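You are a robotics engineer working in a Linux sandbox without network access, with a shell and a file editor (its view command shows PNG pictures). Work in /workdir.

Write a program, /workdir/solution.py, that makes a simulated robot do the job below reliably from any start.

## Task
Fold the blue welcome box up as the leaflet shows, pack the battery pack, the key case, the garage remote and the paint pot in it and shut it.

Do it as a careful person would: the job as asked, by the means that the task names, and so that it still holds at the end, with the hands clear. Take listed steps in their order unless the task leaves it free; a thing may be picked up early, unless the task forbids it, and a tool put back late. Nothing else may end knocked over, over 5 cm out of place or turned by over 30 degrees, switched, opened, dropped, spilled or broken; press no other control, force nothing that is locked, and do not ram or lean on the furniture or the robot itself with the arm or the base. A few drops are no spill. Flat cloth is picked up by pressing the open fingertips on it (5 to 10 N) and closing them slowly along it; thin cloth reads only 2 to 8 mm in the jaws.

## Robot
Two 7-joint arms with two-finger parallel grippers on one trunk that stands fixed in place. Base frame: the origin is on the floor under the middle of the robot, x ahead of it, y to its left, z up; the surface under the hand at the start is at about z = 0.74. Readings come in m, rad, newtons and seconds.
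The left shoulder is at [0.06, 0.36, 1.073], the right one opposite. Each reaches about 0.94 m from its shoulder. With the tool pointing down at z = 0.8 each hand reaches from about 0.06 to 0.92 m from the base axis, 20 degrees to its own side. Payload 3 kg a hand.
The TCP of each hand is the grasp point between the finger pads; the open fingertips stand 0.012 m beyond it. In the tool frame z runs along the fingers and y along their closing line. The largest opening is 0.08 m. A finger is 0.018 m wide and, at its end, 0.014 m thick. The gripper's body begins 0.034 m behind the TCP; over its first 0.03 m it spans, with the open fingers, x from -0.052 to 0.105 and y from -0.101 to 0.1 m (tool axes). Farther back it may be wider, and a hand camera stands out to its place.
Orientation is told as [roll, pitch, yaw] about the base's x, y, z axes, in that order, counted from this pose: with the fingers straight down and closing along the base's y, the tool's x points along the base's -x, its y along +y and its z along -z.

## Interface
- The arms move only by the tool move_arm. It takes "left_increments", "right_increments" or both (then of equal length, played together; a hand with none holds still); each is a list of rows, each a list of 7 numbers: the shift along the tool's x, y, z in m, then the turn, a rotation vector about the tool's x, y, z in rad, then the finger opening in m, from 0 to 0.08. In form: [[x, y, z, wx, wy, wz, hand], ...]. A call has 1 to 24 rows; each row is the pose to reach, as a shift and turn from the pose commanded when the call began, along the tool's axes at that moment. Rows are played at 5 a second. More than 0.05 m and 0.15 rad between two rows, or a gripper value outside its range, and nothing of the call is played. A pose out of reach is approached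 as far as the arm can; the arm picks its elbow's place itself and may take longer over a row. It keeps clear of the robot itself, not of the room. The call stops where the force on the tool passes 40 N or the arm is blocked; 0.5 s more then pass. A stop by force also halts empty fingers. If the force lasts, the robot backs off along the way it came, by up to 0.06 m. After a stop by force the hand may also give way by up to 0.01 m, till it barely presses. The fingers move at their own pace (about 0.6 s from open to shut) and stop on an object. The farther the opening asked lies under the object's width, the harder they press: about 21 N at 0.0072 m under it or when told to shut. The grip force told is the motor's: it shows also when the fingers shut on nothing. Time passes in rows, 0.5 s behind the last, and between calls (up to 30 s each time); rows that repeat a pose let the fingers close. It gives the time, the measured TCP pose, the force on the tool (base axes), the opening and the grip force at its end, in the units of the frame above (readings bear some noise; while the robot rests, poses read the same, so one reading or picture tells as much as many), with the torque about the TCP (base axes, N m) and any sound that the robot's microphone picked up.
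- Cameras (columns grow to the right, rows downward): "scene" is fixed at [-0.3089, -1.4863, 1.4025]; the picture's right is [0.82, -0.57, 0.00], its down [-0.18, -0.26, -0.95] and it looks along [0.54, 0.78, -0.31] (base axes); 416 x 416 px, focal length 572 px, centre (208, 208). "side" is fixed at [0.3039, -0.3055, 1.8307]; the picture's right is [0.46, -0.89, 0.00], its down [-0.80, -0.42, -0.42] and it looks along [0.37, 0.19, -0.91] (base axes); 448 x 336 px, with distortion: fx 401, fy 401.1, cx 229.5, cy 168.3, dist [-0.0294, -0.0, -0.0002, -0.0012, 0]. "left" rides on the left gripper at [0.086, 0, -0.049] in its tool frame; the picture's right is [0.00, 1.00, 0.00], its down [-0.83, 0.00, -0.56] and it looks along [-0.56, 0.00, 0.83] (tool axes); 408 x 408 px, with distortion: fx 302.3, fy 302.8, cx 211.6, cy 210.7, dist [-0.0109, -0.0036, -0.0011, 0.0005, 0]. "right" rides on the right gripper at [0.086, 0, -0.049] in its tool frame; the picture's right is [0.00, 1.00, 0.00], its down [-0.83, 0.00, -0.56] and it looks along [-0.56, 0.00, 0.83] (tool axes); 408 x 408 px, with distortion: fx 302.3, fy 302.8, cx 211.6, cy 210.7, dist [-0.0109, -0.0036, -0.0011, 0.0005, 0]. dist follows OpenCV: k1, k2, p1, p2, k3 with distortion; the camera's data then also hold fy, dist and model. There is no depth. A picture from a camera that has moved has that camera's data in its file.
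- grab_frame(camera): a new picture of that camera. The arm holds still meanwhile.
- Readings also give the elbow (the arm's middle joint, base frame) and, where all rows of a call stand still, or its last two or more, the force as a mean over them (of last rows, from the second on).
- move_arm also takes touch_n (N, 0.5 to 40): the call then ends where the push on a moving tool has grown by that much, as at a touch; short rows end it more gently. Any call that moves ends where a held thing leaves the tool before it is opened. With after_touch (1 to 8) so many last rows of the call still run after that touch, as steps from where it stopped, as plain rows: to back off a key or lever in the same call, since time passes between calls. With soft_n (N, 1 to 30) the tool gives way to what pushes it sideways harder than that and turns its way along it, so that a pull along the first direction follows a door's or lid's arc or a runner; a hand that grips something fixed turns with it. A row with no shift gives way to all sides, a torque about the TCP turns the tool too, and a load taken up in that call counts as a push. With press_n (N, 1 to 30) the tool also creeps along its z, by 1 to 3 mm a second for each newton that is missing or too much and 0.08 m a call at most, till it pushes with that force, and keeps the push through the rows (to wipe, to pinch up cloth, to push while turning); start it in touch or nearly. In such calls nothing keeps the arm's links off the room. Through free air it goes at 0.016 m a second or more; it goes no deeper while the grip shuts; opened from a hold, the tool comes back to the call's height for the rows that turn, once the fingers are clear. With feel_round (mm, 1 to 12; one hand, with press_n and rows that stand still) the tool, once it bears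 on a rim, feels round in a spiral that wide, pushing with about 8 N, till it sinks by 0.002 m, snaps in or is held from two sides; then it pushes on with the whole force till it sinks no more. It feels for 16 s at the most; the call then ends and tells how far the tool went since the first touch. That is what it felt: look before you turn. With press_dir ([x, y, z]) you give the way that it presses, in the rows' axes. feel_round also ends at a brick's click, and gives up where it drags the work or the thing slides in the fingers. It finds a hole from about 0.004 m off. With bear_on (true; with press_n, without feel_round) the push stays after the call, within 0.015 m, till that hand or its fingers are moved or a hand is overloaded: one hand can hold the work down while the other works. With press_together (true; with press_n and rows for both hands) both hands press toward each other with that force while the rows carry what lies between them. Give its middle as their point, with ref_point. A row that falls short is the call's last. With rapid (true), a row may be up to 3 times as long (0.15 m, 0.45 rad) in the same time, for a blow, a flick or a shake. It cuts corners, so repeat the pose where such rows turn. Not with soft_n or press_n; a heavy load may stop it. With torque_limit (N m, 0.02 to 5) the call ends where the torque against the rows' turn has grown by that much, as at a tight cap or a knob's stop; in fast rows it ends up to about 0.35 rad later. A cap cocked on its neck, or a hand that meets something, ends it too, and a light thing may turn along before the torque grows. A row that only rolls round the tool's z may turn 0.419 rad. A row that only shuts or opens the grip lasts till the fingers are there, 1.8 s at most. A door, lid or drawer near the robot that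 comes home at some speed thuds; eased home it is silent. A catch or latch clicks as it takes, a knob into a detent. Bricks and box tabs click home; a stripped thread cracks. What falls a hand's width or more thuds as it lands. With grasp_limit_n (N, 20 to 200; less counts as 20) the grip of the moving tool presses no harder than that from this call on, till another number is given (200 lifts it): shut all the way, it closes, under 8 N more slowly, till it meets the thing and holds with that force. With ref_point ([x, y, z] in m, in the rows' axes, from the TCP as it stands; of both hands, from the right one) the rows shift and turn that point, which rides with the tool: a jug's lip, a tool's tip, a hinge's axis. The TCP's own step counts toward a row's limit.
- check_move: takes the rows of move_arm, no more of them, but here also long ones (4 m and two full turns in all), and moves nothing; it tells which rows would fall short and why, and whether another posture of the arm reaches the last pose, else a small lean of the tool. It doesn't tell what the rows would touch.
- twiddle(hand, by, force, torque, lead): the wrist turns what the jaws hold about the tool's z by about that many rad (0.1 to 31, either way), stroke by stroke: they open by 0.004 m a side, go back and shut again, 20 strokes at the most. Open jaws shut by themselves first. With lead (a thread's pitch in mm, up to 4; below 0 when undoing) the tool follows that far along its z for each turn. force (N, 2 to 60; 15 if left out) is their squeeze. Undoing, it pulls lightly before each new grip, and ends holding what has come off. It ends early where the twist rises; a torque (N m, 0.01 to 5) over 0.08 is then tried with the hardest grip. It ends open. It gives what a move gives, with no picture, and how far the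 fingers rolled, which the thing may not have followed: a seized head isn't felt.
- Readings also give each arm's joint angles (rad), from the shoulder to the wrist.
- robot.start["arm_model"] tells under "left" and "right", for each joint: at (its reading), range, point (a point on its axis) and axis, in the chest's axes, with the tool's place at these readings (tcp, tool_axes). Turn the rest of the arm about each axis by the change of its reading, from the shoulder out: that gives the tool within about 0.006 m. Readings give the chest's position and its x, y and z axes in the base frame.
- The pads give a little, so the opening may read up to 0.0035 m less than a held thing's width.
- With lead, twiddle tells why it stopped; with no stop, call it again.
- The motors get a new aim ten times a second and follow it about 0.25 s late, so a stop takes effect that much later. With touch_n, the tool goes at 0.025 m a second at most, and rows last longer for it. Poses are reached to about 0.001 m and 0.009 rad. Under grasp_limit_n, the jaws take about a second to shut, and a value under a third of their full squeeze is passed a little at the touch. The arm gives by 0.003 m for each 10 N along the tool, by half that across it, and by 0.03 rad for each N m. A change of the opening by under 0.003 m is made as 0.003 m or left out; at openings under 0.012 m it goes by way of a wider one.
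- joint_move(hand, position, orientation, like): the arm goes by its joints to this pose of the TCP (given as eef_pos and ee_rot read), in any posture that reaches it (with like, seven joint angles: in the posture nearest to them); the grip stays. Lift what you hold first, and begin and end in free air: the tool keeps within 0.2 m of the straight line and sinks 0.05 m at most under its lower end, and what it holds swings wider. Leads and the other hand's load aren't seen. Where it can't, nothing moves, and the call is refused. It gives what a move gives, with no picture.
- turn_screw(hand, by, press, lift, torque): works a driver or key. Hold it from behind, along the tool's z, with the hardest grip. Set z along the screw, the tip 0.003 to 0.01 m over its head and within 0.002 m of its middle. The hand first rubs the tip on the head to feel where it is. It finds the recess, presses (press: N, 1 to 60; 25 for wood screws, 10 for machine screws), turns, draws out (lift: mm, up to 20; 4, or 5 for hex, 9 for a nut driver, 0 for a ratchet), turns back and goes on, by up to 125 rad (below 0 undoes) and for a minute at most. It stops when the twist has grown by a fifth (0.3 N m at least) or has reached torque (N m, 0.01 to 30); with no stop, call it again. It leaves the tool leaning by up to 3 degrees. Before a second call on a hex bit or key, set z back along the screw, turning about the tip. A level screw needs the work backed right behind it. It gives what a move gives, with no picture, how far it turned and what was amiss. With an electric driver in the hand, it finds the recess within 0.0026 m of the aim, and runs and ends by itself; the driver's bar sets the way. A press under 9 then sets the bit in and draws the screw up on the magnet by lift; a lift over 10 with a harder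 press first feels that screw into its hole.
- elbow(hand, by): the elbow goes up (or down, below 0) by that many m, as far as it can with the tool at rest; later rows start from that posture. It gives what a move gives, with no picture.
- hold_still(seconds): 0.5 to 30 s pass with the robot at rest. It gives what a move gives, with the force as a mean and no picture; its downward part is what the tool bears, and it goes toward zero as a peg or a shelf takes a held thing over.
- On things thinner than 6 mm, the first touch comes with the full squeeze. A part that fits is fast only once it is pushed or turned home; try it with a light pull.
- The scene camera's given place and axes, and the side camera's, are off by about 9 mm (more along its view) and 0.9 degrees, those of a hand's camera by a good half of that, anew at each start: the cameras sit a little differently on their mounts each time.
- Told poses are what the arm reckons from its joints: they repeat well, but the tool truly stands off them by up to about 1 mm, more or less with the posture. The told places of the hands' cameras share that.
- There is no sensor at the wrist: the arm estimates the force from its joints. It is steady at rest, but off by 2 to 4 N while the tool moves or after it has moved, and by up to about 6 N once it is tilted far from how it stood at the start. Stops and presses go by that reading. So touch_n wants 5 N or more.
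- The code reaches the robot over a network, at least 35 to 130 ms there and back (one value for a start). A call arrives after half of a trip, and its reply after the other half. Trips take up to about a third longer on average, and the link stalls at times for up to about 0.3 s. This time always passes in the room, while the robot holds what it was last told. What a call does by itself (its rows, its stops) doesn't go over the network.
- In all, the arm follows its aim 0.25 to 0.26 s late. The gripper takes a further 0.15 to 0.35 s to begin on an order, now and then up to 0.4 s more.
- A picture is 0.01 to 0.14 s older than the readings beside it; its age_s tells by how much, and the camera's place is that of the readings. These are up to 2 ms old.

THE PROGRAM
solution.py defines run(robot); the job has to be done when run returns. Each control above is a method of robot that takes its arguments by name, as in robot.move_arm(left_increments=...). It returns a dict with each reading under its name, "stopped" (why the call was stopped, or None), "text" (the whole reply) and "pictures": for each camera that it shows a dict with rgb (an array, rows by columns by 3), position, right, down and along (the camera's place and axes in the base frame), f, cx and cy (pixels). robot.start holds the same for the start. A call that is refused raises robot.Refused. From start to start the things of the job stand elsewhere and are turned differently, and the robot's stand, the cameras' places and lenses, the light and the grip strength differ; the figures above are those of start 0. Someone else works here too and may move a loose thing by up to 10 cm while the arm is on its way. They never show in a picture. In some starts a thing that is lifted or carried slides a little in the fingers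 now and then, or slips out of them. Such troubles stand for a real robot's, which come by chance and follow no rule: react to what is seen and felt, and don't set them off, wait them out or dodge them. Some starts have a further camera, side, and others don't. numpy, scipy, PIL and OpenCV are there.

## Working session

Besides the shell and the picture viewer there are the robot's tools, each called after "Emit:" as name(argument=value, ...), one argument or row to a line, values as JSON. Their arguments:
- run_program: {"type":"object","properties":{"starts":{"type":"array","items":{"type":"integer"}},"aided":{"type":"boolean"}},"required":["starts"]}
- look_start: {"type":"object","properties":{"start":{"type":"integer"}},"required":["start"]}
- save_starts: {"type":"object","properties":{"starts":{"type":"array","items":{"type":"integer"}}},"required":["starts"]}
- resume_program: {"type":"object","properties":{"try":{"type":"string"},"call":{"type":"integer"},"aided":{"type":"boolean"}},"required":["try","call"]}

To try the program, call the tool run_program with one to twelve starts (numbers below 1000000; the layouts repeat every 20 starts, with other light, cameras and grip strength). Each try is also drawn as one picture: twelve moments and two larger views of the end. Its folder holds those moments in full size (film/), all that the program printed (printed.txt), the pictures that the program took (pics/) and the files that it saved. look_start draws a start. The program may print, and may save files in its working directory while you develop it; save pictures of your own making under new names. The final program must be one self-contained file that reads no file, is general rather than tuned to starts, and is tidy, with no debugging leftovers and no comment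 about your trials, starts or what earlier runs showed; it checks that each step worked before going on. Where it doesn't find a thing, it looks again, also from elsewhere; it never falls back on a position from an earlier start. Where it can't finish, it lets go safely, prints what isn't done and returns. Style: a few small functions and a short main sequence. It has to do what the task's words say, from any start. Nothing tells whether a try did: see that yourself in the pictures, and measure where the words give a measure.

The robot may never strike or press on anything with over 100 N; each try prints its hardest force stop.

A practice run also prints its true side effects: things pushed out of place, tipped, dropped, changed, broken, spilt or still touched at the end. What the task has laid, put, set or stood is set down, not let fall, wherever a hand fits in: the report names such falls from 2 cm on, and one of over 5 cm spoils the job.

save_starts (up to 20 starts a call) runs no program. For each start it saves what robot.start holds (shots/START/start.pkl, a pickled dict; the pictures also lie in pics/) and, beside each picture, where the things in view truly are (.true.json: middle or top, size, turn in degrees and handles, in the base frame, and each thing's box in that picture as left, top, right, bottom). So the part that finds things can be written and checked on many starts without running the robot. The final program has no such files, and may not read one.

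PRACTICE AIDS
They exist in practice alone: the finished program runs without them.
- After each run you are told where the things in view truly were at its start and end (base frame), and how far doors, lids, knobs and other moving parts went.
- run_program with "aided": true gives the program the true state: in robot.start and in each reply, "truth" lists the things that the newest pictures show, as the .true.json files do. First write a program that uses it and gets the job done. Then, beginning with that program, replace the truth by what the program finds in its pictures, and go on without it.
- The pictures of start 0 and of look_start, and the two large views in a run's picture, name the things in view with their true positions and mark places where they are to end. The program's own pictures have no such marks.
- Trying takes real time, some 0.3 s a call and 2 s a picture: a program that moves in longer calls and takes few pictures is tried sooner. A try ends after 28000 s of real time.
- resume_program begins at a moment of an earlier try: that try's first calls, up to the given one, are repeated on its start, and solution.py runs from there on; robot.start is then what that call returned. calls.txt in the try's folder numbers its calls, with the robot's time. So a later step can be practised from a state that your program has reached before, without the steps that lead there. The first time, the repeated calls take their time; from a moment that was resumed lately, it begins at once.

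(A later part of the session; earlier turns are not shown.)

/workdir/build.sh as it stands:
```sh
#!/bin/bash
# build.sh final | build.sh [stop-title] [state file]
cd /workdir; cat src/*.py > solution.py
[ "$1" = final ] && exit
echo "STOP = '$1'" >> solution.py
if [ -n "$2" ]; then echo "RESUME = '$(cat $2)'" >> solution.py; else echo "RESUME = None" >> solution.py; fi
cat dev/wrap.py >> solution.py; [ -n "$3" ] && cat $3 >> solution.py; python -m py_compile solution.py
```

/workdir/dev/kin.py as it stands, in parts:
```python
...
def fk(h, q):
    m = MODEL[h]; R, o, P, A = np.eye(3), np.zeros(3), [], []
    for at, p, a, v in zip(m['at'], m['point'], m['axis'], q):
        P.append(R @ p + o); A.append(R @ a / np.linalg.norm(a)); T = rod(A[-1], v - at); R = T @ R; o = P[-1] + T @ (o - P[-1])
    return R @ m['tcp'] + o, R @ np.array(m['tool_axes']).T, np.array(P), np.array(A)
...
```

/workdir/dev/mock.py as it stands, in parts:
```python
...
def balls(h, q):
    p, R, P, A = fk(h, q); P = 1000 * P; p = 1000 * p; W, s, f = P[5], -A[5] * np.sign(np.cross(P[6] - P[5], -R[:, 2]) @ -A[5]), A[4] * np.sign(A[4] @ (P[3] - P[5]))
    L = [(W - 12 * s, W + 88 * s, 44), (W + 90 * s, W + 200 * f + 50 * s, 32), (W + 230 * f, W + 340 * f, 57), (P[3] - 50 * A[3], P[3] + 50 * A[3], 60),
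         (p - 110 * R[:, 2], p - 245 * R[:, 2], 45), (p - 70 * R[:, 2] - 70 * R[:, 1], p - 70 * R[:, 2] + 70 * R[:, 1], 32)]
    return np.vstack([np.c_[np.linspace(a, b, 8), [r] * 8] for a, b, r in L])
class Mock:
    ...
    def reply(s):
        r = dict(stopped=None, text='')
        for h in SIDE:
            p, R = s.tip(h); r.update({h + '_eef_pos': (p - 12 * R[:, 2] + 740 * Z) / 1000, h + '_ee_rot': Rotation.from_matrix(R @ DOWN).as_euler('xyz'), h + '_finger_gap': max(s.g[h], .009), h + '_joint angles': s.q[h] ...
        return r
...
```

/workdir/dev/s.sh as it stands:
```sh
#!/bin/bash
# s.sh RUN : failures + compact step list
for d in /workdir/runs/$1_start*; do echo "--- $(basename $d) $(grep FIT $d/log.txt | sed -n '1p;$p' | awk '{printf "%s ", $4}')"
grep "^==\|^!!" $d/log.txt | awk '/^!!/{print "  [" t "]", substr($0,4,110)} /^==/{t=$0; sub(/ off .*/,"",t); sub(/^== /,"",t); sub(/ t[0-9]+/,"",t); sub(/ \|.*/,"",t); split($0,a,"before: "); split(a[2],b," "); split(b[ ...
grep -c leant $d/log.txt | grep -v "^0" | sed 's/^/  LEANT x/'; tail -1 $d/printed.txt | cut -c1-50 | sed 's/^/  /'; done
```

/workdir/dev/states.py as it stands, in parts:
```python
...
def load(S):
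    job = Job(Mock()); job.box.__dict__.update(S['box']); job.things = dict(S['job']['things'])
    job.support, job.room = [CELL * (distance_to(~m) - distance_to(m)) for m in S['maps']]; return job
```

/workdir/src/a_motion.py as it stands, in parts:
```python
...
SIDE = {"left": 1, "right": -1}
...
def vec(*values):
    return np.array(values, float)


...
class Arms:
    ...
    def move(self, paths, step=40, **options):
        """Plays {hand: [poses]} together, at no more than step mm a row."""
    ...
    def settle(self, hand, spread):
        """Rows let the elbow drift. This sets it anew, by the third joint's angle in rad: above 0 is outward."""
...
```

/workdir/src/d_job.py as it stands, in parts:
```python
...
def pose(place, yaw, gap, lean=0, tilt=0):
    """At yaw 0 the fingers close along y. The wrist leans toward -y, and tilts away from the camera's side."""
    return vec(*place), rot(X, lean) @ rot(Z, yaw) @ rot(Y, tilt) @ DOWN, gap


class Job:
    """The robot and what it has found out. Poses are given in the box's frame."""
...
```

Emit:
run_program(
  starts=[20,26,30,23],
  aided=true,
)

```text
start 20: the program ran to its end; ended at 724 s after 461 calls; force stops 1, the hardest at 40 N; side effects: none; picture: runs/050_start20/film.png
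truly, at the start (base frame, m): blue welcome box middle [0.582, -0.035, 0.741], turned -34.0 degrees; battery pack middle [0.596, 0.365, 0.748], turned 143.0 degrees; blue welcome box inside top [0.583, -0.034, 0.743], turned -34.0 degrees; key case middle [0.591, -0.37, 0.749], turned -52.0 degrees; garage remote middle [0.625, -0.56, 0.748], turned -139.0 degrees; paint pot middle [0.756, 0.363, 0.75], turned -164.0 degrees; blue welcome box left back ear middle [0.553, 0.129, 0.741], turned to 0.0 degrees (shut 90.0, open 0.0); blue welcome box left lid wing middle [0.627, 0.223, 0.741], turned to 0.0 degrees (shut 90.0, open 0.0); blue welcome box inner wall middle [0.485, -0.181, 0.741], turned to 0.0 degrees (shut 90.0, open 0.0); blue welcome box wall top middle [0.5, -0.158, 0.741], turned to -0.0 degrees (shut 90.0, open 0.0); blue welcome box front wall middle [0.515, -0.135, 0.741], turned to -0.0 degrees (shut 90.0, open 0.0); blue welcome box right front ear middle [0.611, -0.201, 0.741], turned to -0.0 degrees (shut 90.0, open 0.0); blue welcome box left side middle [0.486, 0.029, 0.741], turned to 0.0 degrees (shut 90.0, open 0.0); blue welcome box back wall middle [0.649, 0.066, 0.741], turned to -0.0 degrees (shut 90.0, open 0.0); blue welcome box lid middle [0.713, 0.162, 0.741], turned to 0.0 degrees (shut 90.0, open 0.0); blue welcome box left front ear middle [0.418, -0.073, 0.741], turned to -0.0 degrees (shut 90.0, open 0.0)
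truly, at the end (base frame, m): blue welcome box middle [0.521, -0.087, 0.741], turned -4.0 degrees; battery pack middle [0.486, -0.042, 0.751], turned 85.0 degrees; blue welcome box inside top [0.521, -0.085, 0.743], turned -4.0 degrees; key case middle [0.558, -0.127, 0.752], turned -94.0 degrees; garage remote middle [0.563, -0.047, 0.751], turned 176.0 degrees; paint pot middle [0.477, -0.122, 0.753], turned -167.0 degrees; blue welcome box wall top middle [0.514, -0.18, 0.79], turned to 87.3 degrees (shut 90.0, open 0.0); blue welcome box front wall middle [0.514, -0.183, 0.766], turned to 89.4 degrees (shut 90.0, open 0.0); blue welcome box inner wall middle [0.515, -0.176, 0.766], turned to 91.8 degrees (shut 90.0, open 0.0); blue welcome box lid flap middle [0.515, -0.172, 0.768], turned to 86.4 degrees (shut 90.0, open 0.0); blue welcome box left front ear middle [0.452, -0.176, 0.766], turned to 89.6 degrees (shut 90.0, open 0.0); blue welcome box right front ear middle [0.577, -0.184, 0.766], turned to 89.6 degrees (shut 90.0, open 0.0); blue welcome box lid middle [0.521, -0.079, 0.788], turned to 93.2 degrees (shut 90.0, open 0.0); blue welcome box left lid wing middle [0.434, -0.077, 0.77], turned to 88.8 degrees (shut 90.0, open 0.0); blue welcome box right lid wing middle [0.608, -0.088, 0.77], turned to 91.1 degrees (shut 90.0, open 0.0); blue welcome box left side middle [0.429, -0.08, 0.766], turned to 89.3 degrees (shut 90.0, open 0.0)
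truly, parts that move: blue welcome box left back ear turns from 90 (shut) to 0 (open) degrees: 0 at the start, 0 to 169 on the way, 89.5 at the end; blue welcome box left lid wing turns from 90 (shut) to 0 (open) degrees: 0 at the start, 0 to 169 on the way, 88.8 at the end; blue welcome box inner wall turns from 90 (shut) to 0 (open) degrees: 0 at the start, 0 to 110.7 on the way, 91.8 at the end; blue welcome box wall top turns from 90 (shut) to 0 (open) degrees: -0 at the start, -0 to 88.9 on the way, 87.3 at the end; blue welcome box front wall turns from 90 (shut) to 0 (open) degrees: -0 at the start, -0.2 to 90.6 on the way, 89.4 at the end; blue welcome box right front ear turns from 90 (shut) to 0 (open) degrees: -0 at the start, -0.1 to 169.3 on the way, 89.6 at the end; blue welcome box left side turns from 90 (shut) to 0 (open) degrees: 0 at the start, 0 to 90.1 on the way, 89.3 at the end; blue welcome box back wall turns from 90 (shut) to 0 (open) degrees: -0 at the start, -0.2 to 90.5 on the way, 87.4 at the end
Could not fold the near front ear: stopped in row 4 (left hand): the force on the tool passed its limit at 40 N (the readings are from after the stop); the commanded pose is now the measured one.
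Could not pack the key case: the fingers missed the key case.
The box is folded, packed and shut.

start 26: the program ran to its end; ended at 848 s after 539 calls; force stops 4, the hardest at 46 N; side effects: none; picture: runs/050_start26/film.png
truly, at the start (base frame, m): blue welcome box middle [0.458, -0.094, 0.741], turned 27.0 degrees; battery pack middle [0.428, 0.443, 0.748], turned -8.0 degrees; blue welcome box inside top [0.457, -0.092, 0.743], turned 27.0 degrees; key case middle [0.488, -0.431, 0.749], turned 6.0 degrees; garage remote middle [0.609, -0.318, 0.748], turned -60.0 degrees; paint pot middle [0.328, 0.512, 0.75], turned 177.0 degrees; blue welcome box right lid wing middle [0.443, 0.168, 0.741], turned to 0.0 degrees (shut 90.0, open 0.0); leaflet middle [0.745, 0.077, 0.873], turned -81.0 degrees; blue welcome box right back ear middle [0.506, 0.066, 0.741], turned to 0.0 degrees (shut 90.0, open 0.0); blue welcome box lid middle [0.351, 0.117, 0.741], turned to 0.0 degrees (shut 90.0, open 0.0); blue welcome box right front ear middle [0.616, -0.151, 0.741], turned to -0.0 degrees (shut 90.0, open 0.0); blue welcome box inner wall middle [0.537, -0.25, 0.741], turned to 0.0 degrees (shut 90.0, open 0.0); blue welcome box back wall middle [0.403, 0.014, 0.741], turned to -0.0 degrees (shut 90.0, open 0.0); blue welcome box wall top middle [0.525, -0.226, 0.741], turned to -0.0 degrees (shut 90.0, open 0.0); blue welcome box front wall middle [0.513, -0.202, 0.741], turned to -0.0 degrees (shut 90.0, open 0.0); blue welcome box right side middle [0.561, -0.041, 0.741], turned to 0.0 degrees (shut 90.0, open 0.0)
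truly, at the end (base frame, m): blue welcome box middle [0.429, -0.024, 0.741], turned 6.0 degrees; battery pack middle [0.386, 0.016, 0.751], turned -84.0 degrees; blue welcome box inside top [0.429, -0.022, 0.743], turned 6.0 degrees; key case middle [0.473, -0.054, 0.752], turned 95.0 degrees; garage remote middle [0.463, 0.025, 0.751], turned 5.0 degrees; paint pot middle [0.388, -0.063, 0.753], turned -177.0 degrees; blue welcome box wall top middle [0.439, -0.117, 0.79], turned to 88.4 degrees (shut 90.0, open 0.0); blue welcome box front wall middle [0.44, -0.12, 0.766], turned to 89.4 degrees (shut 90.0, open 0.0); blue welcome box inner wall middle [0.439, -0.113, 0.766], turned to 90.7 degrees (shut 90.0, open 0.0); blue welcome box lid flap middle [0.438, -0.108, 0.767], turned to 86.2 degrees (shut 90.0, open 0.0); blue welcome box right front ear middle [0.502, -0.11, 0.766], turned to 89.6 degrees (shut 90.0, open 0.0); blue welcome box left front ear middle [0.377, -0.124, 0.766], turned to 89.6 degrees (shut 90.0, open 0.0); blue welcome box lid middle [0.428, -0.017, 0.788], turned to 93.5 degrees (shut 90.0, open 0.0); blue welcome box right lid wing middle [0.515, -0.01, 0.769], turned to 91.2 degrees (shut 90.0, open 0.0); blue welcome box left lid wing middle [0.342, -0.029, 0.769], turned to 90.3 degrees (shut 90.0, open 0.0); blue welcome box right side middle [0.52, -0.013, 0.766], turned to 89.3 degrees (shut 90.0, open 0.0)
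truly, parts that move: blue welcome box right lid wing turns from 90 (shut) to 0 (open) degrees: 0 at the start, 0 to 172 on the way, 91.2 at the end; blue welcome box right back ear turns from 90 (shut) to 0 (open) degrees: 0 at the start, 0 to 169.4 on the way, 89.5 at the end; blue welcome box lid turns from 90 (shut) to 0 (open) degrees: 0 at the start, -2.2 to 93.5 on the way, 93.5 at the end; blue welcome box right front ear turns from 90 (shut) to 0 (open) degrees: -0 at the start, -0.1 to 168.4 on the way, 89.6 at the end; blue welcome box inner wall turns from 90 (shut) to 0 (open) degrees: 0 at the start, 0 to 110.4 on the way, 90.7 at the end; blue welcome box back wall turns from 90 (shut) to 0 (open) degrees: -0 at the start, -0.2 to 90.5 on the way, 87.4 at the end; blue welcome box wall top turns from 90 (shut) to 0 (open) degrees: -0 at the start, -0 to 89.8 on the way, 88.4 at the end; blue welcome box front wall turns from 90 (shut) to 0 (open) degrees: -0 at the start, -0.2 to 90.6 on the way, 89.4 at the end
Could not fold the walls: stopped in row 6 (left hand): the force on the tool passed its limit at 40 N (the readings are from after the stop); the commanded pose is now the measured one.
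Could not crease the wings: stopped in row 5 (left hand): the force on the tool passed its limit at 46 N (the readings are from after the stop); the commanded pose is now the measured one.
Could not crease the wings: stopped in row 8 (left hand): the force on the tool passed its limit at 41 N (the readings are from after the stop); the commanded pose is now the measured one.
Could not crease the wings: stopped in row 11 (left hand): the force on the tool passed its limit at 40 N (the readings are from after the stop); the commanded pose is now the measured one.
The box is folded, packed and shut.

start 30: the program ran to its end; ended at 474 s after 334 calls; force stops 3, the hardest at 40 N; side effects: none; picture: runs/050_start30/film.png
truly, at the start (base frame, m): blue welcome box middle [0.449, 0.132, 0.741], turned 176.0 degrees; battery pack middle [0.546, 0.408, 0.748], turned -93.0 degrees; blue welcome box inside top [0.449, 0.13, 0.743], turned 176.0 degrees; key case middle [0.395, -0.321, 0.749], turned 96.0 degrees; garage remote middle [0.576, -0.31, 0.748], turned 22.0 degrees; paint pot middle [0.604, 0.49, 0.75], turned 6.0 degrees; blue welcome box left lid wing middle [0.539, -0.114, 0.741], turned to 0.0 degrees (shut 90.0, open 0.0); blue welcome box lid middle [0.433, -0.104, 0.741], turned to 0.0 degrees (shut 90.0, open 0.0); blue welcome box lid flap middle [0.426, -0.215, 0.741], turned to 0.0 degrees (shut 90.0, open 0.0); blue welcome box left back ear middle [0.556, 0.004, 0.741], turned to 0.0 degrees (shut 90.0, open 0.0); blue welcome box inner wall middle [0.461, 0.306, 0.741], turned to 0.0 degrees (shut 90.0, open 0.0); blue welcome box back wall middle [0.441, 0.011, 0.741], turned to -0.0 degrees (shut 90.0, open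 0.0); blue welcome box wall top middle [0.459, 0.279, 0.741], turned to -0.0 degrees (shut 90.0, open 0.0); blue welcome box front wall middle [0.457, 0.252, 0.741], turned to -0.0 degrees (shut 90.0, open 0.0); blue welcome box right lid wing middle [0.327, -0.1, 0.741], turned to 0.0 degrees (shut 90.0, open 0.0); blue welcome box left front ear middle [0.573, 0.246, 0.741], turned to -0.0 degrees (shut 90.0, open 0.0)
truly, at the end (base frame, m): blue welcome box middle [0.456, 0.003, 0.742], turned -171.0 degrees; battery pack middle [0.546, 0.408, 0.748], turned -93.0 degrees; blue welcome box inside top [0.457, 0.001, 0.743], turned -171.0 degrees; key case middle [0.424, -0.463, 0.749], turned -180.0 degrees; garage remote middle [0.654, -0.39, 0.748], turned 0.0 degrees; paint pot middle [0.604, 0.49, 0.75], turned 6.0 degrees; blue welcome box back wall middle [0.475, -0.117, 0.742], turned to -0.0 degrees (shut 90.0, open 0.0); blue welcome box lid middle [0.493, -0.231, 0.741], turned to 0.0 degrees (shut 90.0, open 0.0); blue welcome box right back ear middle [0.407, -0.101, 0.766], turned to 85.8 degrees (shut 90.0, open 0.0); blue welcome box left back ear middle [0.535, -0.079, 0.766], turned to 89.7 degrees (shut 90.0, open 0.0); blue welcome box right lid wing middle [0.389, -0.25, 0.742], turned to 0.0 degrees (shut 90.0, open 0.0); blue welcome box left lid wing middle [0.598, -0.217, 0.742], turned to 0.0 degrees (shut 90.0, open 0.0); blue welcome box lid flap middle [0.511, -0.34, 0.742], turned to 0.0 degrees (shut 90.0, open 0.0); blue welcome box right side middle [0.366, -0.012, 0.766], turned to 89.1 degrees (shut 90.0, open 0.0); blue welcome box left side middle [0.547, 0.017, 0.766], turned to 89.1 degrees (shut 90.0, open 0.0); blue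 welcome box wall top middle [0.442, 0.095, 0.79], turned to 89.3 degrees (shut 90.0, open 0.0)
truly, parts that move: blue welcome box left lid wing turns from 90 (shut) to 0 (open) degrees: 0 at the start, 0 to 0 on the way, 0 at the end; blue welcome box lid turns from 90 (shut) to 0 (open) degrees: 0 at the start, -0.4 to 0.2 on the way, 0 at the end; blue welcome box lid flap turns from 90 (shut) to 0 (open) degrees: 0 at the start, 0 to 0 on the way, 0 at the end; blue welcome box left back ear turns from 90 (shut) to 0 (open) degrees: 0 at the start, 0 to 169.2 on the way, 89.7 at the end; blue welcome box inner wall turns from 90 (shut) to 0 (open) degrees: 0 at the start, 0 to 110.3 on the way, 89.9 at the end; blue welcome box back wall turns from 90 (shut) to 0 (open) degrees: -0 at the start, -0.2 to 1 on the way, -0 at the end; blue welcome box wall top turns from 90 (shut) to 0 (open) degrees: -0 at the start, -0 to 97.6 on the way, 89.3 at the end; blue welcome box front wall turns from 90 (shut) to 0 (open) degrees: -0 at the start, -0.2 to 90.6 on the way, 89.4 at the end
Could not make room: stopped in row 4 (right hand): the force on the tool passed its limit at 40 N (the readings are from after the stop); the commanded pose is now the measured one.
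Could not fold the near front ear: stopped in row 4 (right hand): the force on the tool passed its limit at 40 N (the readings are from after the stop); the commanded pose is now the measured one.
Could not fold the walls: stopped in row 15 (left hand): the force on the tool passed its limit at 40 N (the readings are from after the stop); the commanded pose is now the measured one.
Could not fold the flap: a pose is out of the left hand's reach.
Could not fold the flap: a pose is out of the left hand's reach.
Could not fold the flap: a pose is out of the left hand's reach.
Could not fold the flap: a pose is out of the left hand's reach.
Not done: fold the flap, crease the wings, slide the box aside, fold the near wing, fold the far wing, slide the box back, pack the battery pack, pack the key case, pack the garage remote, pack the paint pot, crease the back wall, shut the lid

start 23: the program ran to its end; ended at 236 s after 174 calls; force stops 1, the hardest at 40 N; side effects: none; picture: runs/050_start23/film.png
truly, at the start (base frame, m): blue welcome box middle [0.435, 0.02, 0.741], turned 0.0 degrees; battery pack middle [0.683, 0.533, 0.748], turned 87.0 degrees; blue welcome box inside top [0.435, 0.022, 0.743], turned 0.0 degrees; key case middle [0.373, -0.235, 0.749], turned 16.0 degrees; garage remote middle [0.552, -0.288, 0.748], turned -37.0 degrees; paint pot middle [0.472, 0.527, 0.75], turned 44.0 degrees; blue welcome box lid middle [0.436, 0.256, 0.741], turned to 0.0 degrees (shut 90.0, open 0.0); blue welcome box right lid wing middle [0.542, 0.259, 0.741], turned to 0.0 degrees (shut 90.0, open 0.0); blue welcome box back wall middle [0.436, 0.141, 0.741], turned to -0.0 degrees (shut 90.0, open 0.0); blue welcome box lid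 flap middle [0.436, 0.367, 0.741], turned to 0.0 degrees (shut 90.0, open 0.0); blue welcome box right back ear middle [0.551, 0.14, 0.741], turned to 0.0 degrees (shut 90.0, open 0.0); blue welcome box left lid wing middle [0.33, 0.26, 0.741], turned to 0.0 degrees (shut 90.0, open 0.0); blue welcome box left back ear middle [0.32, 0.141, 0.741], turned to 0.0 degrees (shut 90.0, open 0.0); blue welcome box front wall middle [0.435, -0.101, 0.741], turned to -0.0 degrees (shut 90.0, open 0.0); blue welcome box wall top middle [0.435, -0.128, 0.741], turned to -0.0 degrees (shut 90.0, open 0.0); blue welcome box right front ear middle [0.551, -0.103, 0.741], turned to -0.0 degrees (shut 90.0, open 0.0)
truly, at the end (base frame, m): blue welcome box middle [0.436, 0.08, 0.741], turned -4.0 degrees; battery pack middle [0.683, 0.533, 0.748], turned 87.0 degrees; blue welcome box inside top [0.437, 0.082, 0.743], turned -4.0 degrees; key case middle [0.437, -0.395, 0.749], turned 91.0 degrees; garage remote middle [0.552, -0.288, 0.748], turned -37.0 degrees; paint pot middle [0.472, 0.527, 0.75], turned 44.0 degrees; blue welcome box left front ear middle [0.315, -0.005, 0.771], turned to 89.6 degrees (shut 90.0, open 0.0); blue welcome box left side middle [0.321, 0.088, 0.742], turned to 0.1 degrees (shut 90.0, open 0.0); blue welcome box front wall middle [0.428, -0.04, 0.742], turned to 0.1 degrees (shut 90.0, open 0.0); blue welcome box wall top middle [0.426, -0.067, 0.742], turned to 0.8 degrees (shut 90.0, open 0.0); blue welcome box inner wall middle [0.425, -0.094, 0.742], turned to -0.0 degrees (shut 90.0, open 0.0); blue welcome box right back ear middle [0.558, 0.166, 0.769], turned to 89.1 degrees (shut 90.0, open 0.0); blue welcome box left back ear middle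 [0.328, 0.182, 0.769], turned to 89.4 degrees (shut 90.0, open 0.0); blue welcome box right side middle [0.552, 0.073, 0.742], turned to 0.1 degrees (shut 90.0, open 0.0); blue welcome box back wall middle [0.445, 0.201, 0.741], turned to 0.0 degrees (shut 90.0, open 0.0); blue welcome box right front ear middle [0.545, -0.021, 0.771], turned to 89.2 degrees (shut 90.0, open 0.0)
truly, parts that move: blue welcome box lid turns from 90 (shut) to 0 (open) degrees: 0 at the start, -0.1 to 0 on the way, 0 at the end; blue welcome box right lid wing turns from 90 (shut) to 0 (open) degrees: 0 at the start, 0 to 0 on the way, 0 at the end; blue welcome box back wall turns from 90 (shut) to 0 (open) degrees: -0 at the start, -0.1 to 0.1 on the way, 0 at the end; blue welcome box lid flap turns from 90 (shut) to 0 (open) degrees: 0 at the start, 0 to 0 on the way, -0 at the end; blue welcome box right back ear turns from 90 (shut) to 0 (open) degrees: 0 at the start, 0 to 168.6 on the way, 89.1 at the end; blue welcome box left lid wing turns from 90 (shut) to 0 (open) degrees: 0 at the start, 0 to 0 on the way, 0 at the end; blue welcome box left back ear turns from 90 (shut) to 0 (open) degrees: 0 at the start, -0.1 to 169.1 on the way, 89.4 at the end; blue welcome box front wall turns from 90 (shut) to 0 (open) degrees: -0 at the start, -0.2 to 0.1 on the way, 0.1 at the end
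Could not fold the walls: stopped in row 7 (left hand): the force on the tool passed its limit at 40 N (the readings are from after the stop); the commanded pose is now the measured one.
Could not fold the walls: a pose is out of the right hand's reach.
Could not fold the walls: a pose is out of the right hand's reach.
Could not fold the walls: a pose is out of the right hand's reach.
Not done: fold the walls, fold the flap, crease the wings, slide the box aside, fold the near wing, fold the far wing, slide the box back, pack the battery pack, pack the key case, pack the garage remote, pack the paint pot, crease the back wall, shut the lid
```

```bash
cd /workdir && dev/s.sh 050
```

```text
--- 050_start20 582.4,-33.1,-33.6 519.7,-85.0,-4.0 
  [#68 fold the near front ear] #70 stopped in row 4 (left hand): the force on the tool passed its limit at 40 N (the readings are from after 
  [#347 pack the key case] #355 the fingers missed the key case 0.08,-0.33,0.09,2.76,0.05,0.71,-1.45 -0.09,0.58,0.02,2.18,-0.02,0.37,-1.6
  END #461 gap 16#243 wall 546#442 j6 0.13 -0.04
  The box is folded, packed and shut.
--- 050_start23 436.7,19.9,0.0 430.1,80.8,-5.8 
  [#132 fold the walls] #138 stopped in row 7 (left hand): the force on the tool passed its limit at 40 N (the readings are from after
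  [#132 fold the walls] #144 a pose is out of the right hand's reach 0.17,0.09,0.39,2.52,0.17,0.49,-1.26 0.52,0.22,0.37,2.56,-0.21,0.3
  [#132 fold the walls] #147 a pose is out of the right hand's reach 0.17,0.09,0.39,2.52,0.17,0.49,-1.26 0.52,0.22,0.37,2.56,-0.21,0.3
  [#132 fold the walls] #148 a pose is out of the right hand's reach 0.17,0.09,0.39,2.52,0.17,0.49,-1.26 0.52,0.22,0.37,2.56,-0.21,0.3
  [#132 fold the walls] #153 a pose is out of the right hand's reach 0.17,0.07,0.39,2.51,0.16,0.53,-1.25 0.52,0.22,0.37,2.56,-0.21,0.3
  [#132 fold the walls] #156 a pose is out of the right hand's reach 0.17,0.07,0.39,2.51,0.16,0.53,-1.25 0.52,0.22,0.37,2.56,-0.21,0.3
  [#132 fold the walls] #157 a pose is out of the right hand's reach 0.17,0.07,0.39,2.51,0.16,0.53,-1.25 0.52,0.22,0.37,2.56,-0.21,0.3
  [#132 fold the walls] #162 a pose is out of the right hand's reach 0.17,0.04,0.39,2.50,0.15,0.56,-1.24 0.52,0.22,0.37,2.56,-0.21,0.3
  [#132 fold the walls] #165 a pose is out of the right hand's reach 0.17,0.04,0.39,2.50,0.15,0.56,-1.24 0.52,0.22,0.37,2.56,-0.21,0.3
  [#132 fold the walls] #166 a pose is out of the right hand's reach 0.17,0.04,0.39,2.50,0.15,0.56,-1.24 0.52,0.22,0.37,2.56,-0.21,0.3
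  [#132 fold the walls] #171 a pose is out of the right hand's reach 0.17,0.02,0.39,2.49,0.14,0.59,-1.23 0.51,0.19,0.39,2.56,-0.19,0.4
  [#132 fold the walls] #174 a pose is out of the right hand's reach 0.17,0.02,0.39,2.49,0.14,0.59,-1.23 0.51,0.19,0.39,2.56,-0.19,0.4
  END #174 gap 45#84 wall 482#119 j6 -0.02 -0.02
  Not done: fold the walls, fold the flap, crease th
--- 050_start26 458.5,-93.4,27.0 430.5,-22.9,6.4 
  [#114 fold the walls] #120 stopped in row 6 (left hand): the force on the tool passed its limit at 40 N (the readings are from after
  [#232 crease the wings] #249 stopped in row 5 (left hand): the force on the tool passed its limit at 46 N (the readings are from after
  [#232 crease the wings] #253 a pose is out of the left hand's reach 0.04,0.03,0.45,3.03,-0.20,0.08,0.84 0.02,0.55,0.46,2.26,-0.21,0.71
  [#232 crease the wings] #257 a pose is out of the left hand's reach 0.04,0.02,0.47,3.03,-0.17,0.08,0.82 0.11,0.24,0.41,2.28,0.02,0.94,
  [#232 crease the wings] #289 stopped in row 8 (left hand): the force on the tool passed its limit at 41 N (the readings are from after
  [#232 crease the wings] #327 stopped in row 11 (left hand): the force on the tool passed its limit at 40 N (the readings are from afte
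  END #539 gap 27#228 wall 558#484 j6 -0.08 0.03
  The box is folded, packed and shut.
--- 050_start30 448.7,130.9,-3.8 456.1,2.1,9.0 
  [#18 make room] #24 stopped in row 4 (right hand): the force on the tool passed its limit at 40 N (the readings are from after
  [#124 fold the near front ear] #126 stopped in row 4 (right hand): the force on the tool passed its limit at 40 N (the readings are from afte
  [#206 fold the walls] #269 stopped in row 15 (left hand): the force on the tool passed its limit at 40 N (the readings are from afte
  [#298 fold the flap] #299 a pose is out of the left hand's reach 0.50,0.76,0.46,1.66,-0.43,0.83,-0.26 -0.29,-0.05,0.44,2.57,0.04,0.
  [#298 fold the flap] #303 a pose is out of the left hand's reach 0.56,0.74,0.39,1.67,-0.36,0.81,-0.30 -0.29,-0.05,0.44,2.57,0.04,0.
  [#298 fold the flap] #306 a pose is out of the left hand's reach 0.56,0.74,0.39,1.67,-0.36,0.81,-0.30 -0.29,-0.05,0.44,2.57,0.04,0.
  [#298 fold the flap] #308 a pose is out of the left hand's reach 0.56,0.74,0.39,1.67,-0.36,0.81,-0.30 -0.29,-0.05,0.44,2.57,0.04,0.
  [#298 fold the flap] #312 a pose is out of the left hand's reach 0.76,0.70,0.16,1.68,-0.15,0.78,-0.43 -0.29,-0.05,0.44,2.57,0.04,0.
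  [#298 fold the flap] #315 a pose is out of the left hand's reach 0.76,0.70,0.16,1.68,-0.15,0.78,-0.43 -0.29,-0.05,0.44,2.57,0.04,0.
  [#298 fold the flap] #317 a pose is out of the left hand's reach 0.76,0.70,0.16,1.68,-0.15,0.78,-0.43 -0.29,-0.05,0.44,2.57,0.04,0.
  [#298 fold the flap] #321 a pose is out of the left hand's reach 0.76,0.70,0.16,1.68,-0.15,0.78,-0.43 -0.29,-0.05,0.44,2.57,0.04,0.
  [#298 fold the flap] #324 a pose is out of the left hand's reach 0.76,0.70,0.16,1.68,-0.15,0.78,-0.43 -0.29,-0.05,0.44,2.57,0.04,0.
  [#298 fold the flap] #326 a pose is out of the left hand's reach 0.76,0.70,0.16,1.68,-0.15,0.78,-0.43 -0.29,-0.05,0.44,2.57,0.04,0.
  [#298 fold the flap] #330 a pose is out of the left hand's reach 0.76,0.70,0.16,1.68,-0.15,0.78,-0.43 -0.29,-0.05,0.44,2.57,0.04,0.
  [#298 fold the flap] #333 a pose is out of the left hand's reach 0.76,0.70,0.16,1.68,-0.15,0.78,-0.43 -0.29,-0.05,0.44,2.57,0.04,0.
  END #334 gap 31#299 wall 483#94 j6 0.03 0.04
  Not done: fold the flap, crease the wings, slide t
```

```bash
cd /workdir; s() { grep -v "^!!" runs/050_start$1/log.txt | awk -v a=$2 -v b=$3 '{n=$1; if(n=="FIT"||n=="==")n=$2; sub(/#/,"",n); if(n+0>=a&&n+0<=b)print}' | sed 's/ hand out of reach, approached as far as the arm can://; s/(the readings.*//' | cut -c1-200; }; s 23 133 148; echo; s 30 297 303; echo; s 30 262 272; echo; s 30 20 24; echo; s 20 350 355; grep -h " press " runs/050_start*/log.txt | sed 's/.*,\(-*[0-9]*\) d.*,\([0-9.]*\) F.*,\([0-9]*\) g.*/\1:\2:\3/' | tr '\n' ' '
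```

```text
  #135 press L[22,25,-7 d0.5,0.1,10.6 F-9,3,31 g80]
  #138 push_side R[-91,-92,37 d0.0,0.0,0.0 F-2,2,1 g79] @436.5,80.5,-3.9 stopped in row 7 (left hand): the force on the tool passed its limit at 40 N 
  #139 let_go L[24,25,5 d2.1,-0.2,10.5 F0,1,1 g80]
  #140 let_go R[-92,-92,37 d0.1,0.0,0.0 F-2,2,1 g79]
  #142 lift L[24,25,130 d1.8,-0.9,10.9 F1,-0,0 g80] left row 1
  #144 lift R[-92,-91,80 d0.0,0.0,0.0 F-1,2,0 g79] right row 1 right hand out of reach, approached as far as the arm can: row 2 (row 2: the arm would meet the other arm; short by 0.019 m and 0.0 rad)
  #147 lift R[-92,-91,80 d0.0,0.0,0.0 F-1,2,-0 g79] left row 1 right hand out of reach, approached as far as the arm can: row 1 right hand out of reach, approached as far as the arm can: row 1 (row 1:
  #148 lift R[-92,-91,80 d0.0,0.0,0.0 F-1,2,0 g79] right row 1 (row 1: the arm would meet the other arm; short by 0.02 m and 0.0 rad)

 FIT #298 True 456.1,2.1,9.0  145/145 232/235 fw=88(89) wt=86(89) iw=94(90) lf=1(0) rs=88(89) rfe=90(90) rbe=84 ls=89 lfe=90(90) lbe=89
== #298 t437 fold the flap off -0.2,1.2,-0.6 -0.1,0.0,-0.2 | before: gap 44#227 wall 467#278 j6 0.10,0.20
  #299 hover L[0,176,85 d0.0,0.0,0.0 F2,-2,0 g60] left row 10 (row 10: the arm would meet the other arm; short by 0.008 m and 0.0 rad)
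  #300 let_go L[0,176,85 d-0.2,0.1,-0.1 F1,-2,-0 g72]
  #301 let_go R[-0,300,170 d0.0,0.0,0.0 F1,-1,-2 g80]
  #303 lift L[0,176,87 d0.0,0.0,0.0 F1,-1,1 g72] left row 1 left hand out of reach, approached as far as the arm can: row 1 (row 1: the arm would meet the other arm; short by 0.021 m and 0.0 rad)

  #262 roll_front L[-0,-91,55 d-0.3,0.8,1.6 F-1,-0,4 g32] fw=88 lfe=92 rfe=90 wt=74
  #263 roll_front L[-0,-94,23 d-0.2,2.6,2.3 F-1,2,6 g32] iw=51 lfe=90 ls=91 wt=98
  #264 latch_front L[-0,-94,27 d-0.4,2.6,0.0 F0,4,-1 g16] bw=1 iw=76 ls=89 rs=90 wt=87 @448.3,1.7,8.3
  #265 latch_front L[-0,-94,23 d0.0,0.9,1.4 F-1,0,4 g31] iw=71 rs=88 wt=83
  #266 latch_front L[-0,-94,27 d-0.3,1.0,-0.1 F-1,1,0 g13] fw=90 iw=98 wt=73
  #267 latch_front L[-0,-94,23 d-0.2,0.7,1.3 F-0,0,3 g30] fw=88 iw=84 ls=88 wt=72
  #268 latch_front L[-0,-94,27 d-0.5,-1.0,-0.7 F-1,-1,-2 g9] fw=90 iw=110 wt=70
  #269 latch_front L[3,-95,9 d0.0,0.0,0.0 F0,-0,-0 g10] bw=0 iw=98 ls=89 wt=82 @449.6,1.9,8.1 heard: click, click stopped in row 15 (left hand): the force on the tool passed its limit at 40 N 
  #270 let_go L[3,-95,9 d0.0,0.0,0.0 F1,1,-0 g46]
  #271 let_go R[-0,84,3 d2.5,-2.2,9.3 F1,-2,0 g46] rbe=86 @456.2,2.7,9.0

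  #23 carry R[-25,454,28 d-0.3,0.5,0.7 F0,0,-1 g80]
  #24 carry R[-24,455,18 d0.0,0.0,0.0 F2,-1,-1 g80] stopped in row 4 (right hand): the force on the tool passed its limit at 40 N 

  #353 carry R[95,-313,28 d-0.1,0.1,-0.2 F-0,2,0 g80]
  #354 carry R[95,-313,6 d-0.1,-0.1,0.2 F-0,1,-1 g80]
  #355 carry R[95,-313,6 d-0.3,-0.1,0.1 F-1,1,-1 g0]
-4:7.9:18 -1:4.0:10 -4:7.6:21 -1:4.2:12 -4:8.3:17 -1:4.1:8 -4:7.6:17 -1:4.4:9 -6:10.7:22 -7:10.9:22 -7:10.0:24 -7:10.3:19 -1:4.4:10 -7:9.7:22 -7:9.9:27 -8:10.9:24 -8:11.1:24 -4:7.7:24 -1:4.5:16 -4:8.1:22 -0:4.5:9 -3:7.7:19 -1:4.4:18 -3:7.9:20 -1:3.8:8 -7:10.6:31 -4:8.0:20 -1:3.9:12 -4:8.1:21 -1:3.8:14 -4:8.0:22 -1:4.3:15 -4:7.9:23 -1:3.7:10 -7:10.8:28 -7:11.1:26 -7:11.0:28 -7:10.2:28 -7:10.0:24 -1:4.3:12 -6:9.6:28 3:0.0:3 -7:10.1:27 -7:9.8:38 -7:10.2:27 -7:9.6:38 -7:10.4:28 -7:9.7:36 -8:11.1:30 -8:11.0:32 -4:7.4:20 -1:4.1:11 -4:7.7:21 -2:4.4:14 -4:8.0:18 -1:4.0:10 -4:7.6:22 -1:4.3:7 -7:10.8:27 -7:10.9:28 -7:10.0:27 
```

```bash
cd /workdir && python - <<'E'
import cv2,glob,numpy as np
ims=[cv2.imread(sorted(glob.glob(f'runs/050_start{s}/film/*.png'))[-1]) for s in (30,23)]
print([i.shape for i in ims]); cv2.imwrite('tmp/v.png',np.hstack([cv2.resize(i,(600,600),interpolation=cv2.INTER_CUBIC) for i in ims]))
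E
python -c "import mujoco" ; pip list 2>/dev/null | wc -l
```

```text
[(400, 640, 3), (400, 640, 3)]
0
```

View /workdir/tmp/v.png

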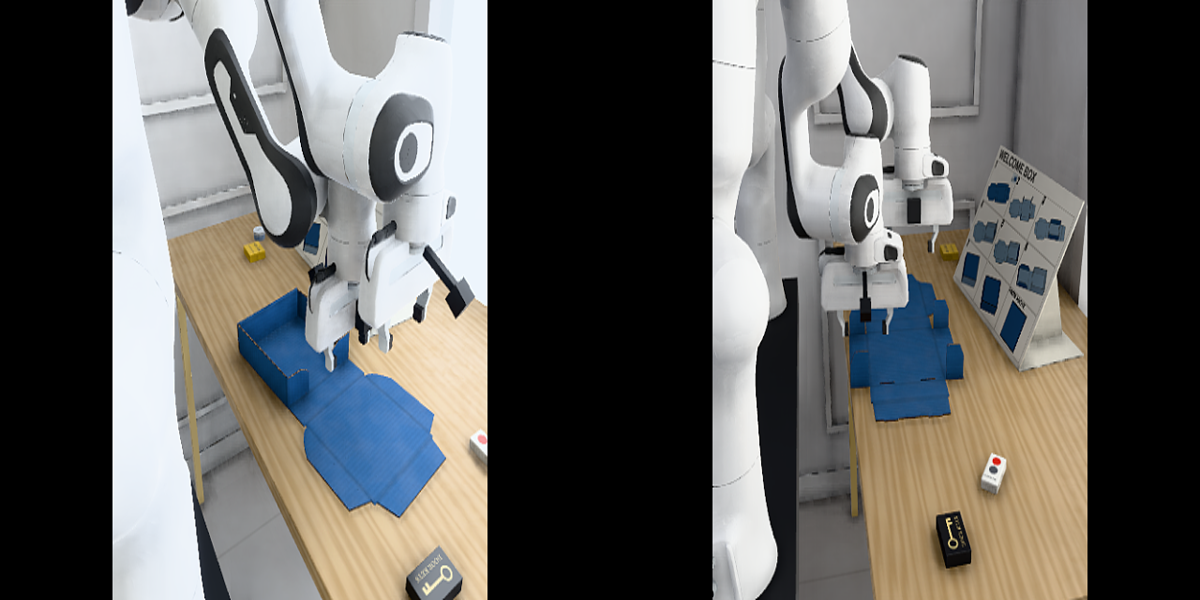

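```bash
cd /workdir && cat > tmp/x1.py <<'E'
def _run(robot):
    job = Job(robot); a = job.arms; rng = np.random.default_rng(1); D = []
    for k in range(70):
        c = vec(rng.uniform(470, 560), rng.uniform(-170, 170), 190); d = vec(rng.uniform(-140, 140), 0, rng.choice([0, rng.uniform(-60, 60), rng.uniform(-190, 190)]))
        yl, yr = (-90, 90) if k < 50 else [(0, 90), (-90, 0)][k % 2]
        try:
            a.move({'left': [pose(c + d / 2 + 130 * Y, yl, 80)], 'right': [pose(c - d / 2 - 130 * Y, yr, 80)]})
            for h in SIDE: a.settle(h, 0.6)
            D.append(('free', [a.reply[h + '_joint angles'] for h in SIDE]))
            a.move({'left': [pose(c + d / 2 + 25 * Y, yl, 80)], 'right': [pose(c - d / 2 - 25 * Y, yr, 80)]}, 6)
            D.append(('free', [a.reply[h + '_joint angles'] for h in SIDE]))
        except Failure as f:
            D.append(('meet' if 'other arm' in a.reply['text'] else str(f)[:70], [a.reply[h + '_joint angles'] for h in SIDE]))
    pickle.dump(D, open('meet.pkl', 'wb'))
E
./build.sh '' '' tmp/x1.py
```

```text
(no output)
```

Emit:
run_program(
  starts=[16],
  aided=true,
)

```text
start 16: the program ran to its end; ended at 604 s after 200 calls; force stops 11, the hardest at 54 N; side effects: none; picture: runs/051_start16/film.png
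truly, at the start (base frame, m): blue welcome box middle [0.654, 0.049, 0.741], turned -8.0 degrees; battery pack middle [0.644, 0.5, 0.748], turned 75.0 degrees; blue welcome box inside top [0.654, 0.05, 0.743], turned -8.0 degrees; key case middle [0.524, -0.255, 0.749], turned -152.0 degrees; garage remote middle [0.682, -0.321, 0.748], turned 52.0 degrees; paint pot middle [0.433, 0.373, 0.75], turned 161.0 degrees; blue welcome box inner wall middle [0.631, -0.125, 0.741], turned to 0.0 degrees (shut 90.0, open 0.0); blue welcome box wall top middle [0.634, -0.098, 0.741], turned to -0.0 degrees (shut 90.0, open 0.0); blue welcome box left lid wing middle [0.581, 0.3, 0.741], turned to 0.0 degrees (shut 90.0, open 0.0); blue welcome box front wall middle [0.638, -0.071, 0.741], turned to -0.0 degrees (shut 90.0, open 0.0); blue welcome box right front ear middle [0.752, -0.088, 0.741], turned to -0.0 degrees (shut 90.0, open 0.0); blue welcome box left back ear middle [0.555, 0.183, 0.741], turned to 0.0 degrees (shut 90.0, open 0.0); blue welcome box left front ear middle [0.523, -0.057, 0.741], turned to -0.0 degrees (shut 90.0, open 0.0); blue welcome box lid middle [0.685, 0.283, 0.741], turned to 0.0 degrees (shut 90.0, open 0.0); blue welcome box back wall middle [0.67, 0.168, 0.741], turned to -0.0 degrees (shut 90.0, open 0.0); blue welcome box lid flap middle [0.7, 0.393, 0.741], turned to 0.0 degrees (shut 90.0, open 0.0)
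truly, at the end (base frame, m): blue welcome box middle [0.654, 0.049, 0.741], turned -8.0 degrees; battery pack middle [0.644, 0.5, 0.748], turned 75.0 degrees; blue welcome box inside top [0.654, 0.05, 0.743], turned -8.0 degrees; key case middle [0.524, -0.255, 0.749], turned -152.0 degrees; garage remote middle [0.682, -0.321, 0.748], turned 52.0 degrees; paint pot middle [0.433, 0.373, 0.75], turned 161.0 degrees; blue welcome box left back ear middle [0.555, 0.183, 0.741], turned to 0.0 degrees (shut 90.0, open 0.0); blue welcome box left lid wing middle [0.581, 0.3, 0.741], turned to 0.0 degrees (shut 90.0, open 0.0); blue welcome box back wall middle [0.67, 0.168, 0.741], turned to -0.0 degrees (shut 90.0, open 0.0); blue welcome box left side middle [0.539, 0.064, 0.741], turned to 0.0 degrees (shut 90.0, open 0.0); blue welcome box lid middle [0.685, 0.283, 0.741], turned to 0.0 degrees (shut 90.0, open 0.0); blue welcome box lid flap middle [0.7, 0.393, 0.741], turned to 0.0 degrees (shut 90.0, open 0.0); blue welcome box right back ear middle [0.784, 0.153, 0.741], turned to 0.0 degrees (shut 90.0, open 0.0); blue welcome box right lid wing middle [0.791, 0.272, 0.741], turned to 0.0 degrees (shut 90.0, open 0.0); blue welcome box left front ear middle [0.523, -0.057, 0.741], turned to -0.0 degrees (shut 90.0, open 0.0); blue welcome box right side middle [0.769, 0.033, 0.741], turned to 0.0 degrees (shut 90.0, open 0.0)
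truly, parts that move: blue welcome box inner wall turns from 90 (shut) to 0 (open) degrees: 0 at the start, 0 to 0 on the way, 0 at the end; blue welcome box wall top turns from 90 (shut) to 0 (open) degrees: -0 at the start, -0 to -0 on the way, -0 at the end; blue welcome box left lid wing turns from 90 (shut) to 0 (open) degrees: 0 at the start, 0 to 0 on the way, 0 at the end; blue welcome box front wall turns from 90 (shut) to 0 (open) degrees: -0 at the start, -0 to -0 on the way, -0 at the end; blue welcome box right front ear turns from 90 (shut) to 0 (open) degrees: -0 at the start, -0 to -0 on the way, -0 at the end; blue welcome box left back ear turns from 90 (shut) to 0 (open) degrees: 0 at the start, 0 to 0 on the way, 0 at the end; blue welcome box left front ear turns from 90 (shut) to 0 (open) degrees: -0 at the start, -0 to -0 on the way, -0 at the end; blue welcome box lid turns from 90 (shut) to 0 (open) degrees: 0 at the start, 0 to 0 on the way, 0 at the end
```

```bash
cd /workdir && cat > tmp/k4.py <<'E'
exec(open('/workdir/dev/mock.py').read())
from collections import Counter
D=pickle.load(open('runs/051_start16/meet.pkl','rb')); print(Counter(d[0][-25:] for d in D))
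def chain(h,q):
    p,R,P,A=fk(h,q); top=P[6]-((P[6]-P[5])@R[:,2])*R[:,2]
    return 1000*np.array([P[3],P[5],top,top+.107*R[:,2],p])
def sd(a,b,c,d): return np.linalg.norm(np.linspace(a,b,30)[:,None]-np.linspace(c,d,30),axis=2).min()
rows=[]
for t,(ql,qr) in D:
    if t=='free': continue
    L,R=chain('left',ql),chain('right',qr); A,B=balls('left',ql),balls('right',qr); G=np.linalg.norm(A[:,None,:3]-B[:,:3],axis=2)-A[:,3:]-B[:,3]
    M=np.array([[sd(L[i],L[i+1],R[j],R[j+1]) for j in range(4)] for i in range(4)])
    yaw=[abs(fk(h,q)[1][0,0])>.5 for h,q in zip(SIDE,(ql,qr))]
    rows.append((2*yaw[0]+yaw[1],round((L[4]-R[4])[2]/20),'%s %d %4d,%3d,%4d seg%3d/%d%d ball%3d/%d%d'%(t[0],2*yaw[0]+yaw[1],*(L[4]-R[4]),M.min(),M.argmin()//4,M.argmin()%4,G.min(),G.argmin()//48//8,G.argmin()%48//8)))
rows=[r[2] for r in sorted(rows)]; n=(len(rows)+2)//3
for i in range(n): print(' | '.join(rows[i::n]))
E
python tmp/k4.py
```

```text
Counter({'free': 73, 'meet': 58, 'cked (forearm on somethin': 1})
m 0  -97, 71,-135 seg119/13 ball -1/45 | m 0   99, 75,   9 seg125/33 ball 10/54 | m 1   88,111,-114 seg140/13 ball 15/05
m 0  -85, 64,-116 seg107/23 ball-10/45 | m 0  -18,104,   0 seg105/11 ball 15/44 | m 1   32,141, -56 seg145/33 ball  1/45
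m 0 -122, 62,-127 seg137/13 ball  4/45 | m 0  -31,103,   0 seg107/33 ball 18/44 | m 1   94, 99, -50 seg141/33 ball 12/55
m 0 -127, 64,-117 seg142/13 ball  9/45 | m 0  -33, 97,   0 seg102/22 ball 12/44 | m 1 -112, 78, -61 seg139/33 ball  8/55
m 0  107, 81, -96 seg135/12 ball 12/45 | m 0  -39, 87,   0 seg 95/33 ball  6/44 | m 1 -114, 99, -62 seg153/33 ball 15/55
m 0 -118, 78,-108 seg141/12 ball 14/45 | m 0  -50,102,   0 seg114/33 ball 24/44 | m 1 -120, 63, -54 seg136/33 ball  5/55
m 0 -100, 81, -70 seg129/33 ball 10/45 | m 0  -65, 73,   0 seg 98/33 ball  8/45 | m 1 -122, 88, -62 seg152/33 ball 15/55
m 0   13,100, -57 seg101/12 ball 11/44 | m 0  -87, 77,   0 seg115/11 ball 10/45 | m 1   39,112,   5 seg118/33 ball -9/55
m 0   25,100, -57 seg102/12 ball 12/44 | s 0   13,242,   0 seg242/11 ball152/44 | m 1   42,120,   6 seg128/33 ball -8/55
m 0   54, 98, -37 seg111/12 ball 20/45 | m 0  -86, 92,  21 seg125/21 ball 17/54 | m 1   26,118,  66 seg123/33 ball 17/55
m 0   17,103, -13 seg104/33 ball 15/44 | m 0  130, 64,  16 seg145/21 ball  2/55 | m 2   35,100,-146 seg106/13 ball -6/05
m 0   28,104, -24 seg108/33 ball 18/44 | m 0    2,103,  30 seg103/32 ball 14/44 | m 2   44,105,-129 seg118/23 ball  6/05
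m 0   82, 84, -17 seg118/33 ball 11/45 | m 0   28, 94,  37 seg 99/33 ball  9/44 | m 2  -92,108, -35 seg144/33 ball  1/55
m 0  -13,103, -16 seg104/33 ball 14/44 | m 0   82, 78,  31 seg114/33 ball  7/54 | m 2   41,114,   0 seg121/33 ball  0/55
m 0  -28,105, -23 seg109/12 ball 19/44 | m 0  -43, 91,  45 seg101/21 ball 11/44 | m 2   51,139,   5 seg148/33 ball 19/55
m 0  -67, 75, -25 seg102/33 ball  6/45 | m 0  103, 71,  46 seg126/33 ball  0/54 | m 2   68,120,   0 seg138/33 ball  9/55
m 0   29,103,   0 seg107/22 ball 17/44 | m 0  -68,129,  74 seg145/21 ball 51/54 | m 2  -31,147,   6 seg150/33 ball 18/55
m 0   35, 89,   8 seg 96/32 ball  7/44 | m 0   79, 91,  99 seg120/21 ball 14/54 | m 2  -89,109,  -5 seg141/33 ball-10/55
m 0   45, 84,   0 seg 96/33 ball  7/44 | m 0 -112, 81,  97 seg138/33 ball 15/54 | m 2 -100,135,  -1 seg167/11 ball  8/55
m 0   61, 81,  -1 seg102/33 ball 11/04 | m 0  123, 53, 184 seg134/32 ball  0/54
```

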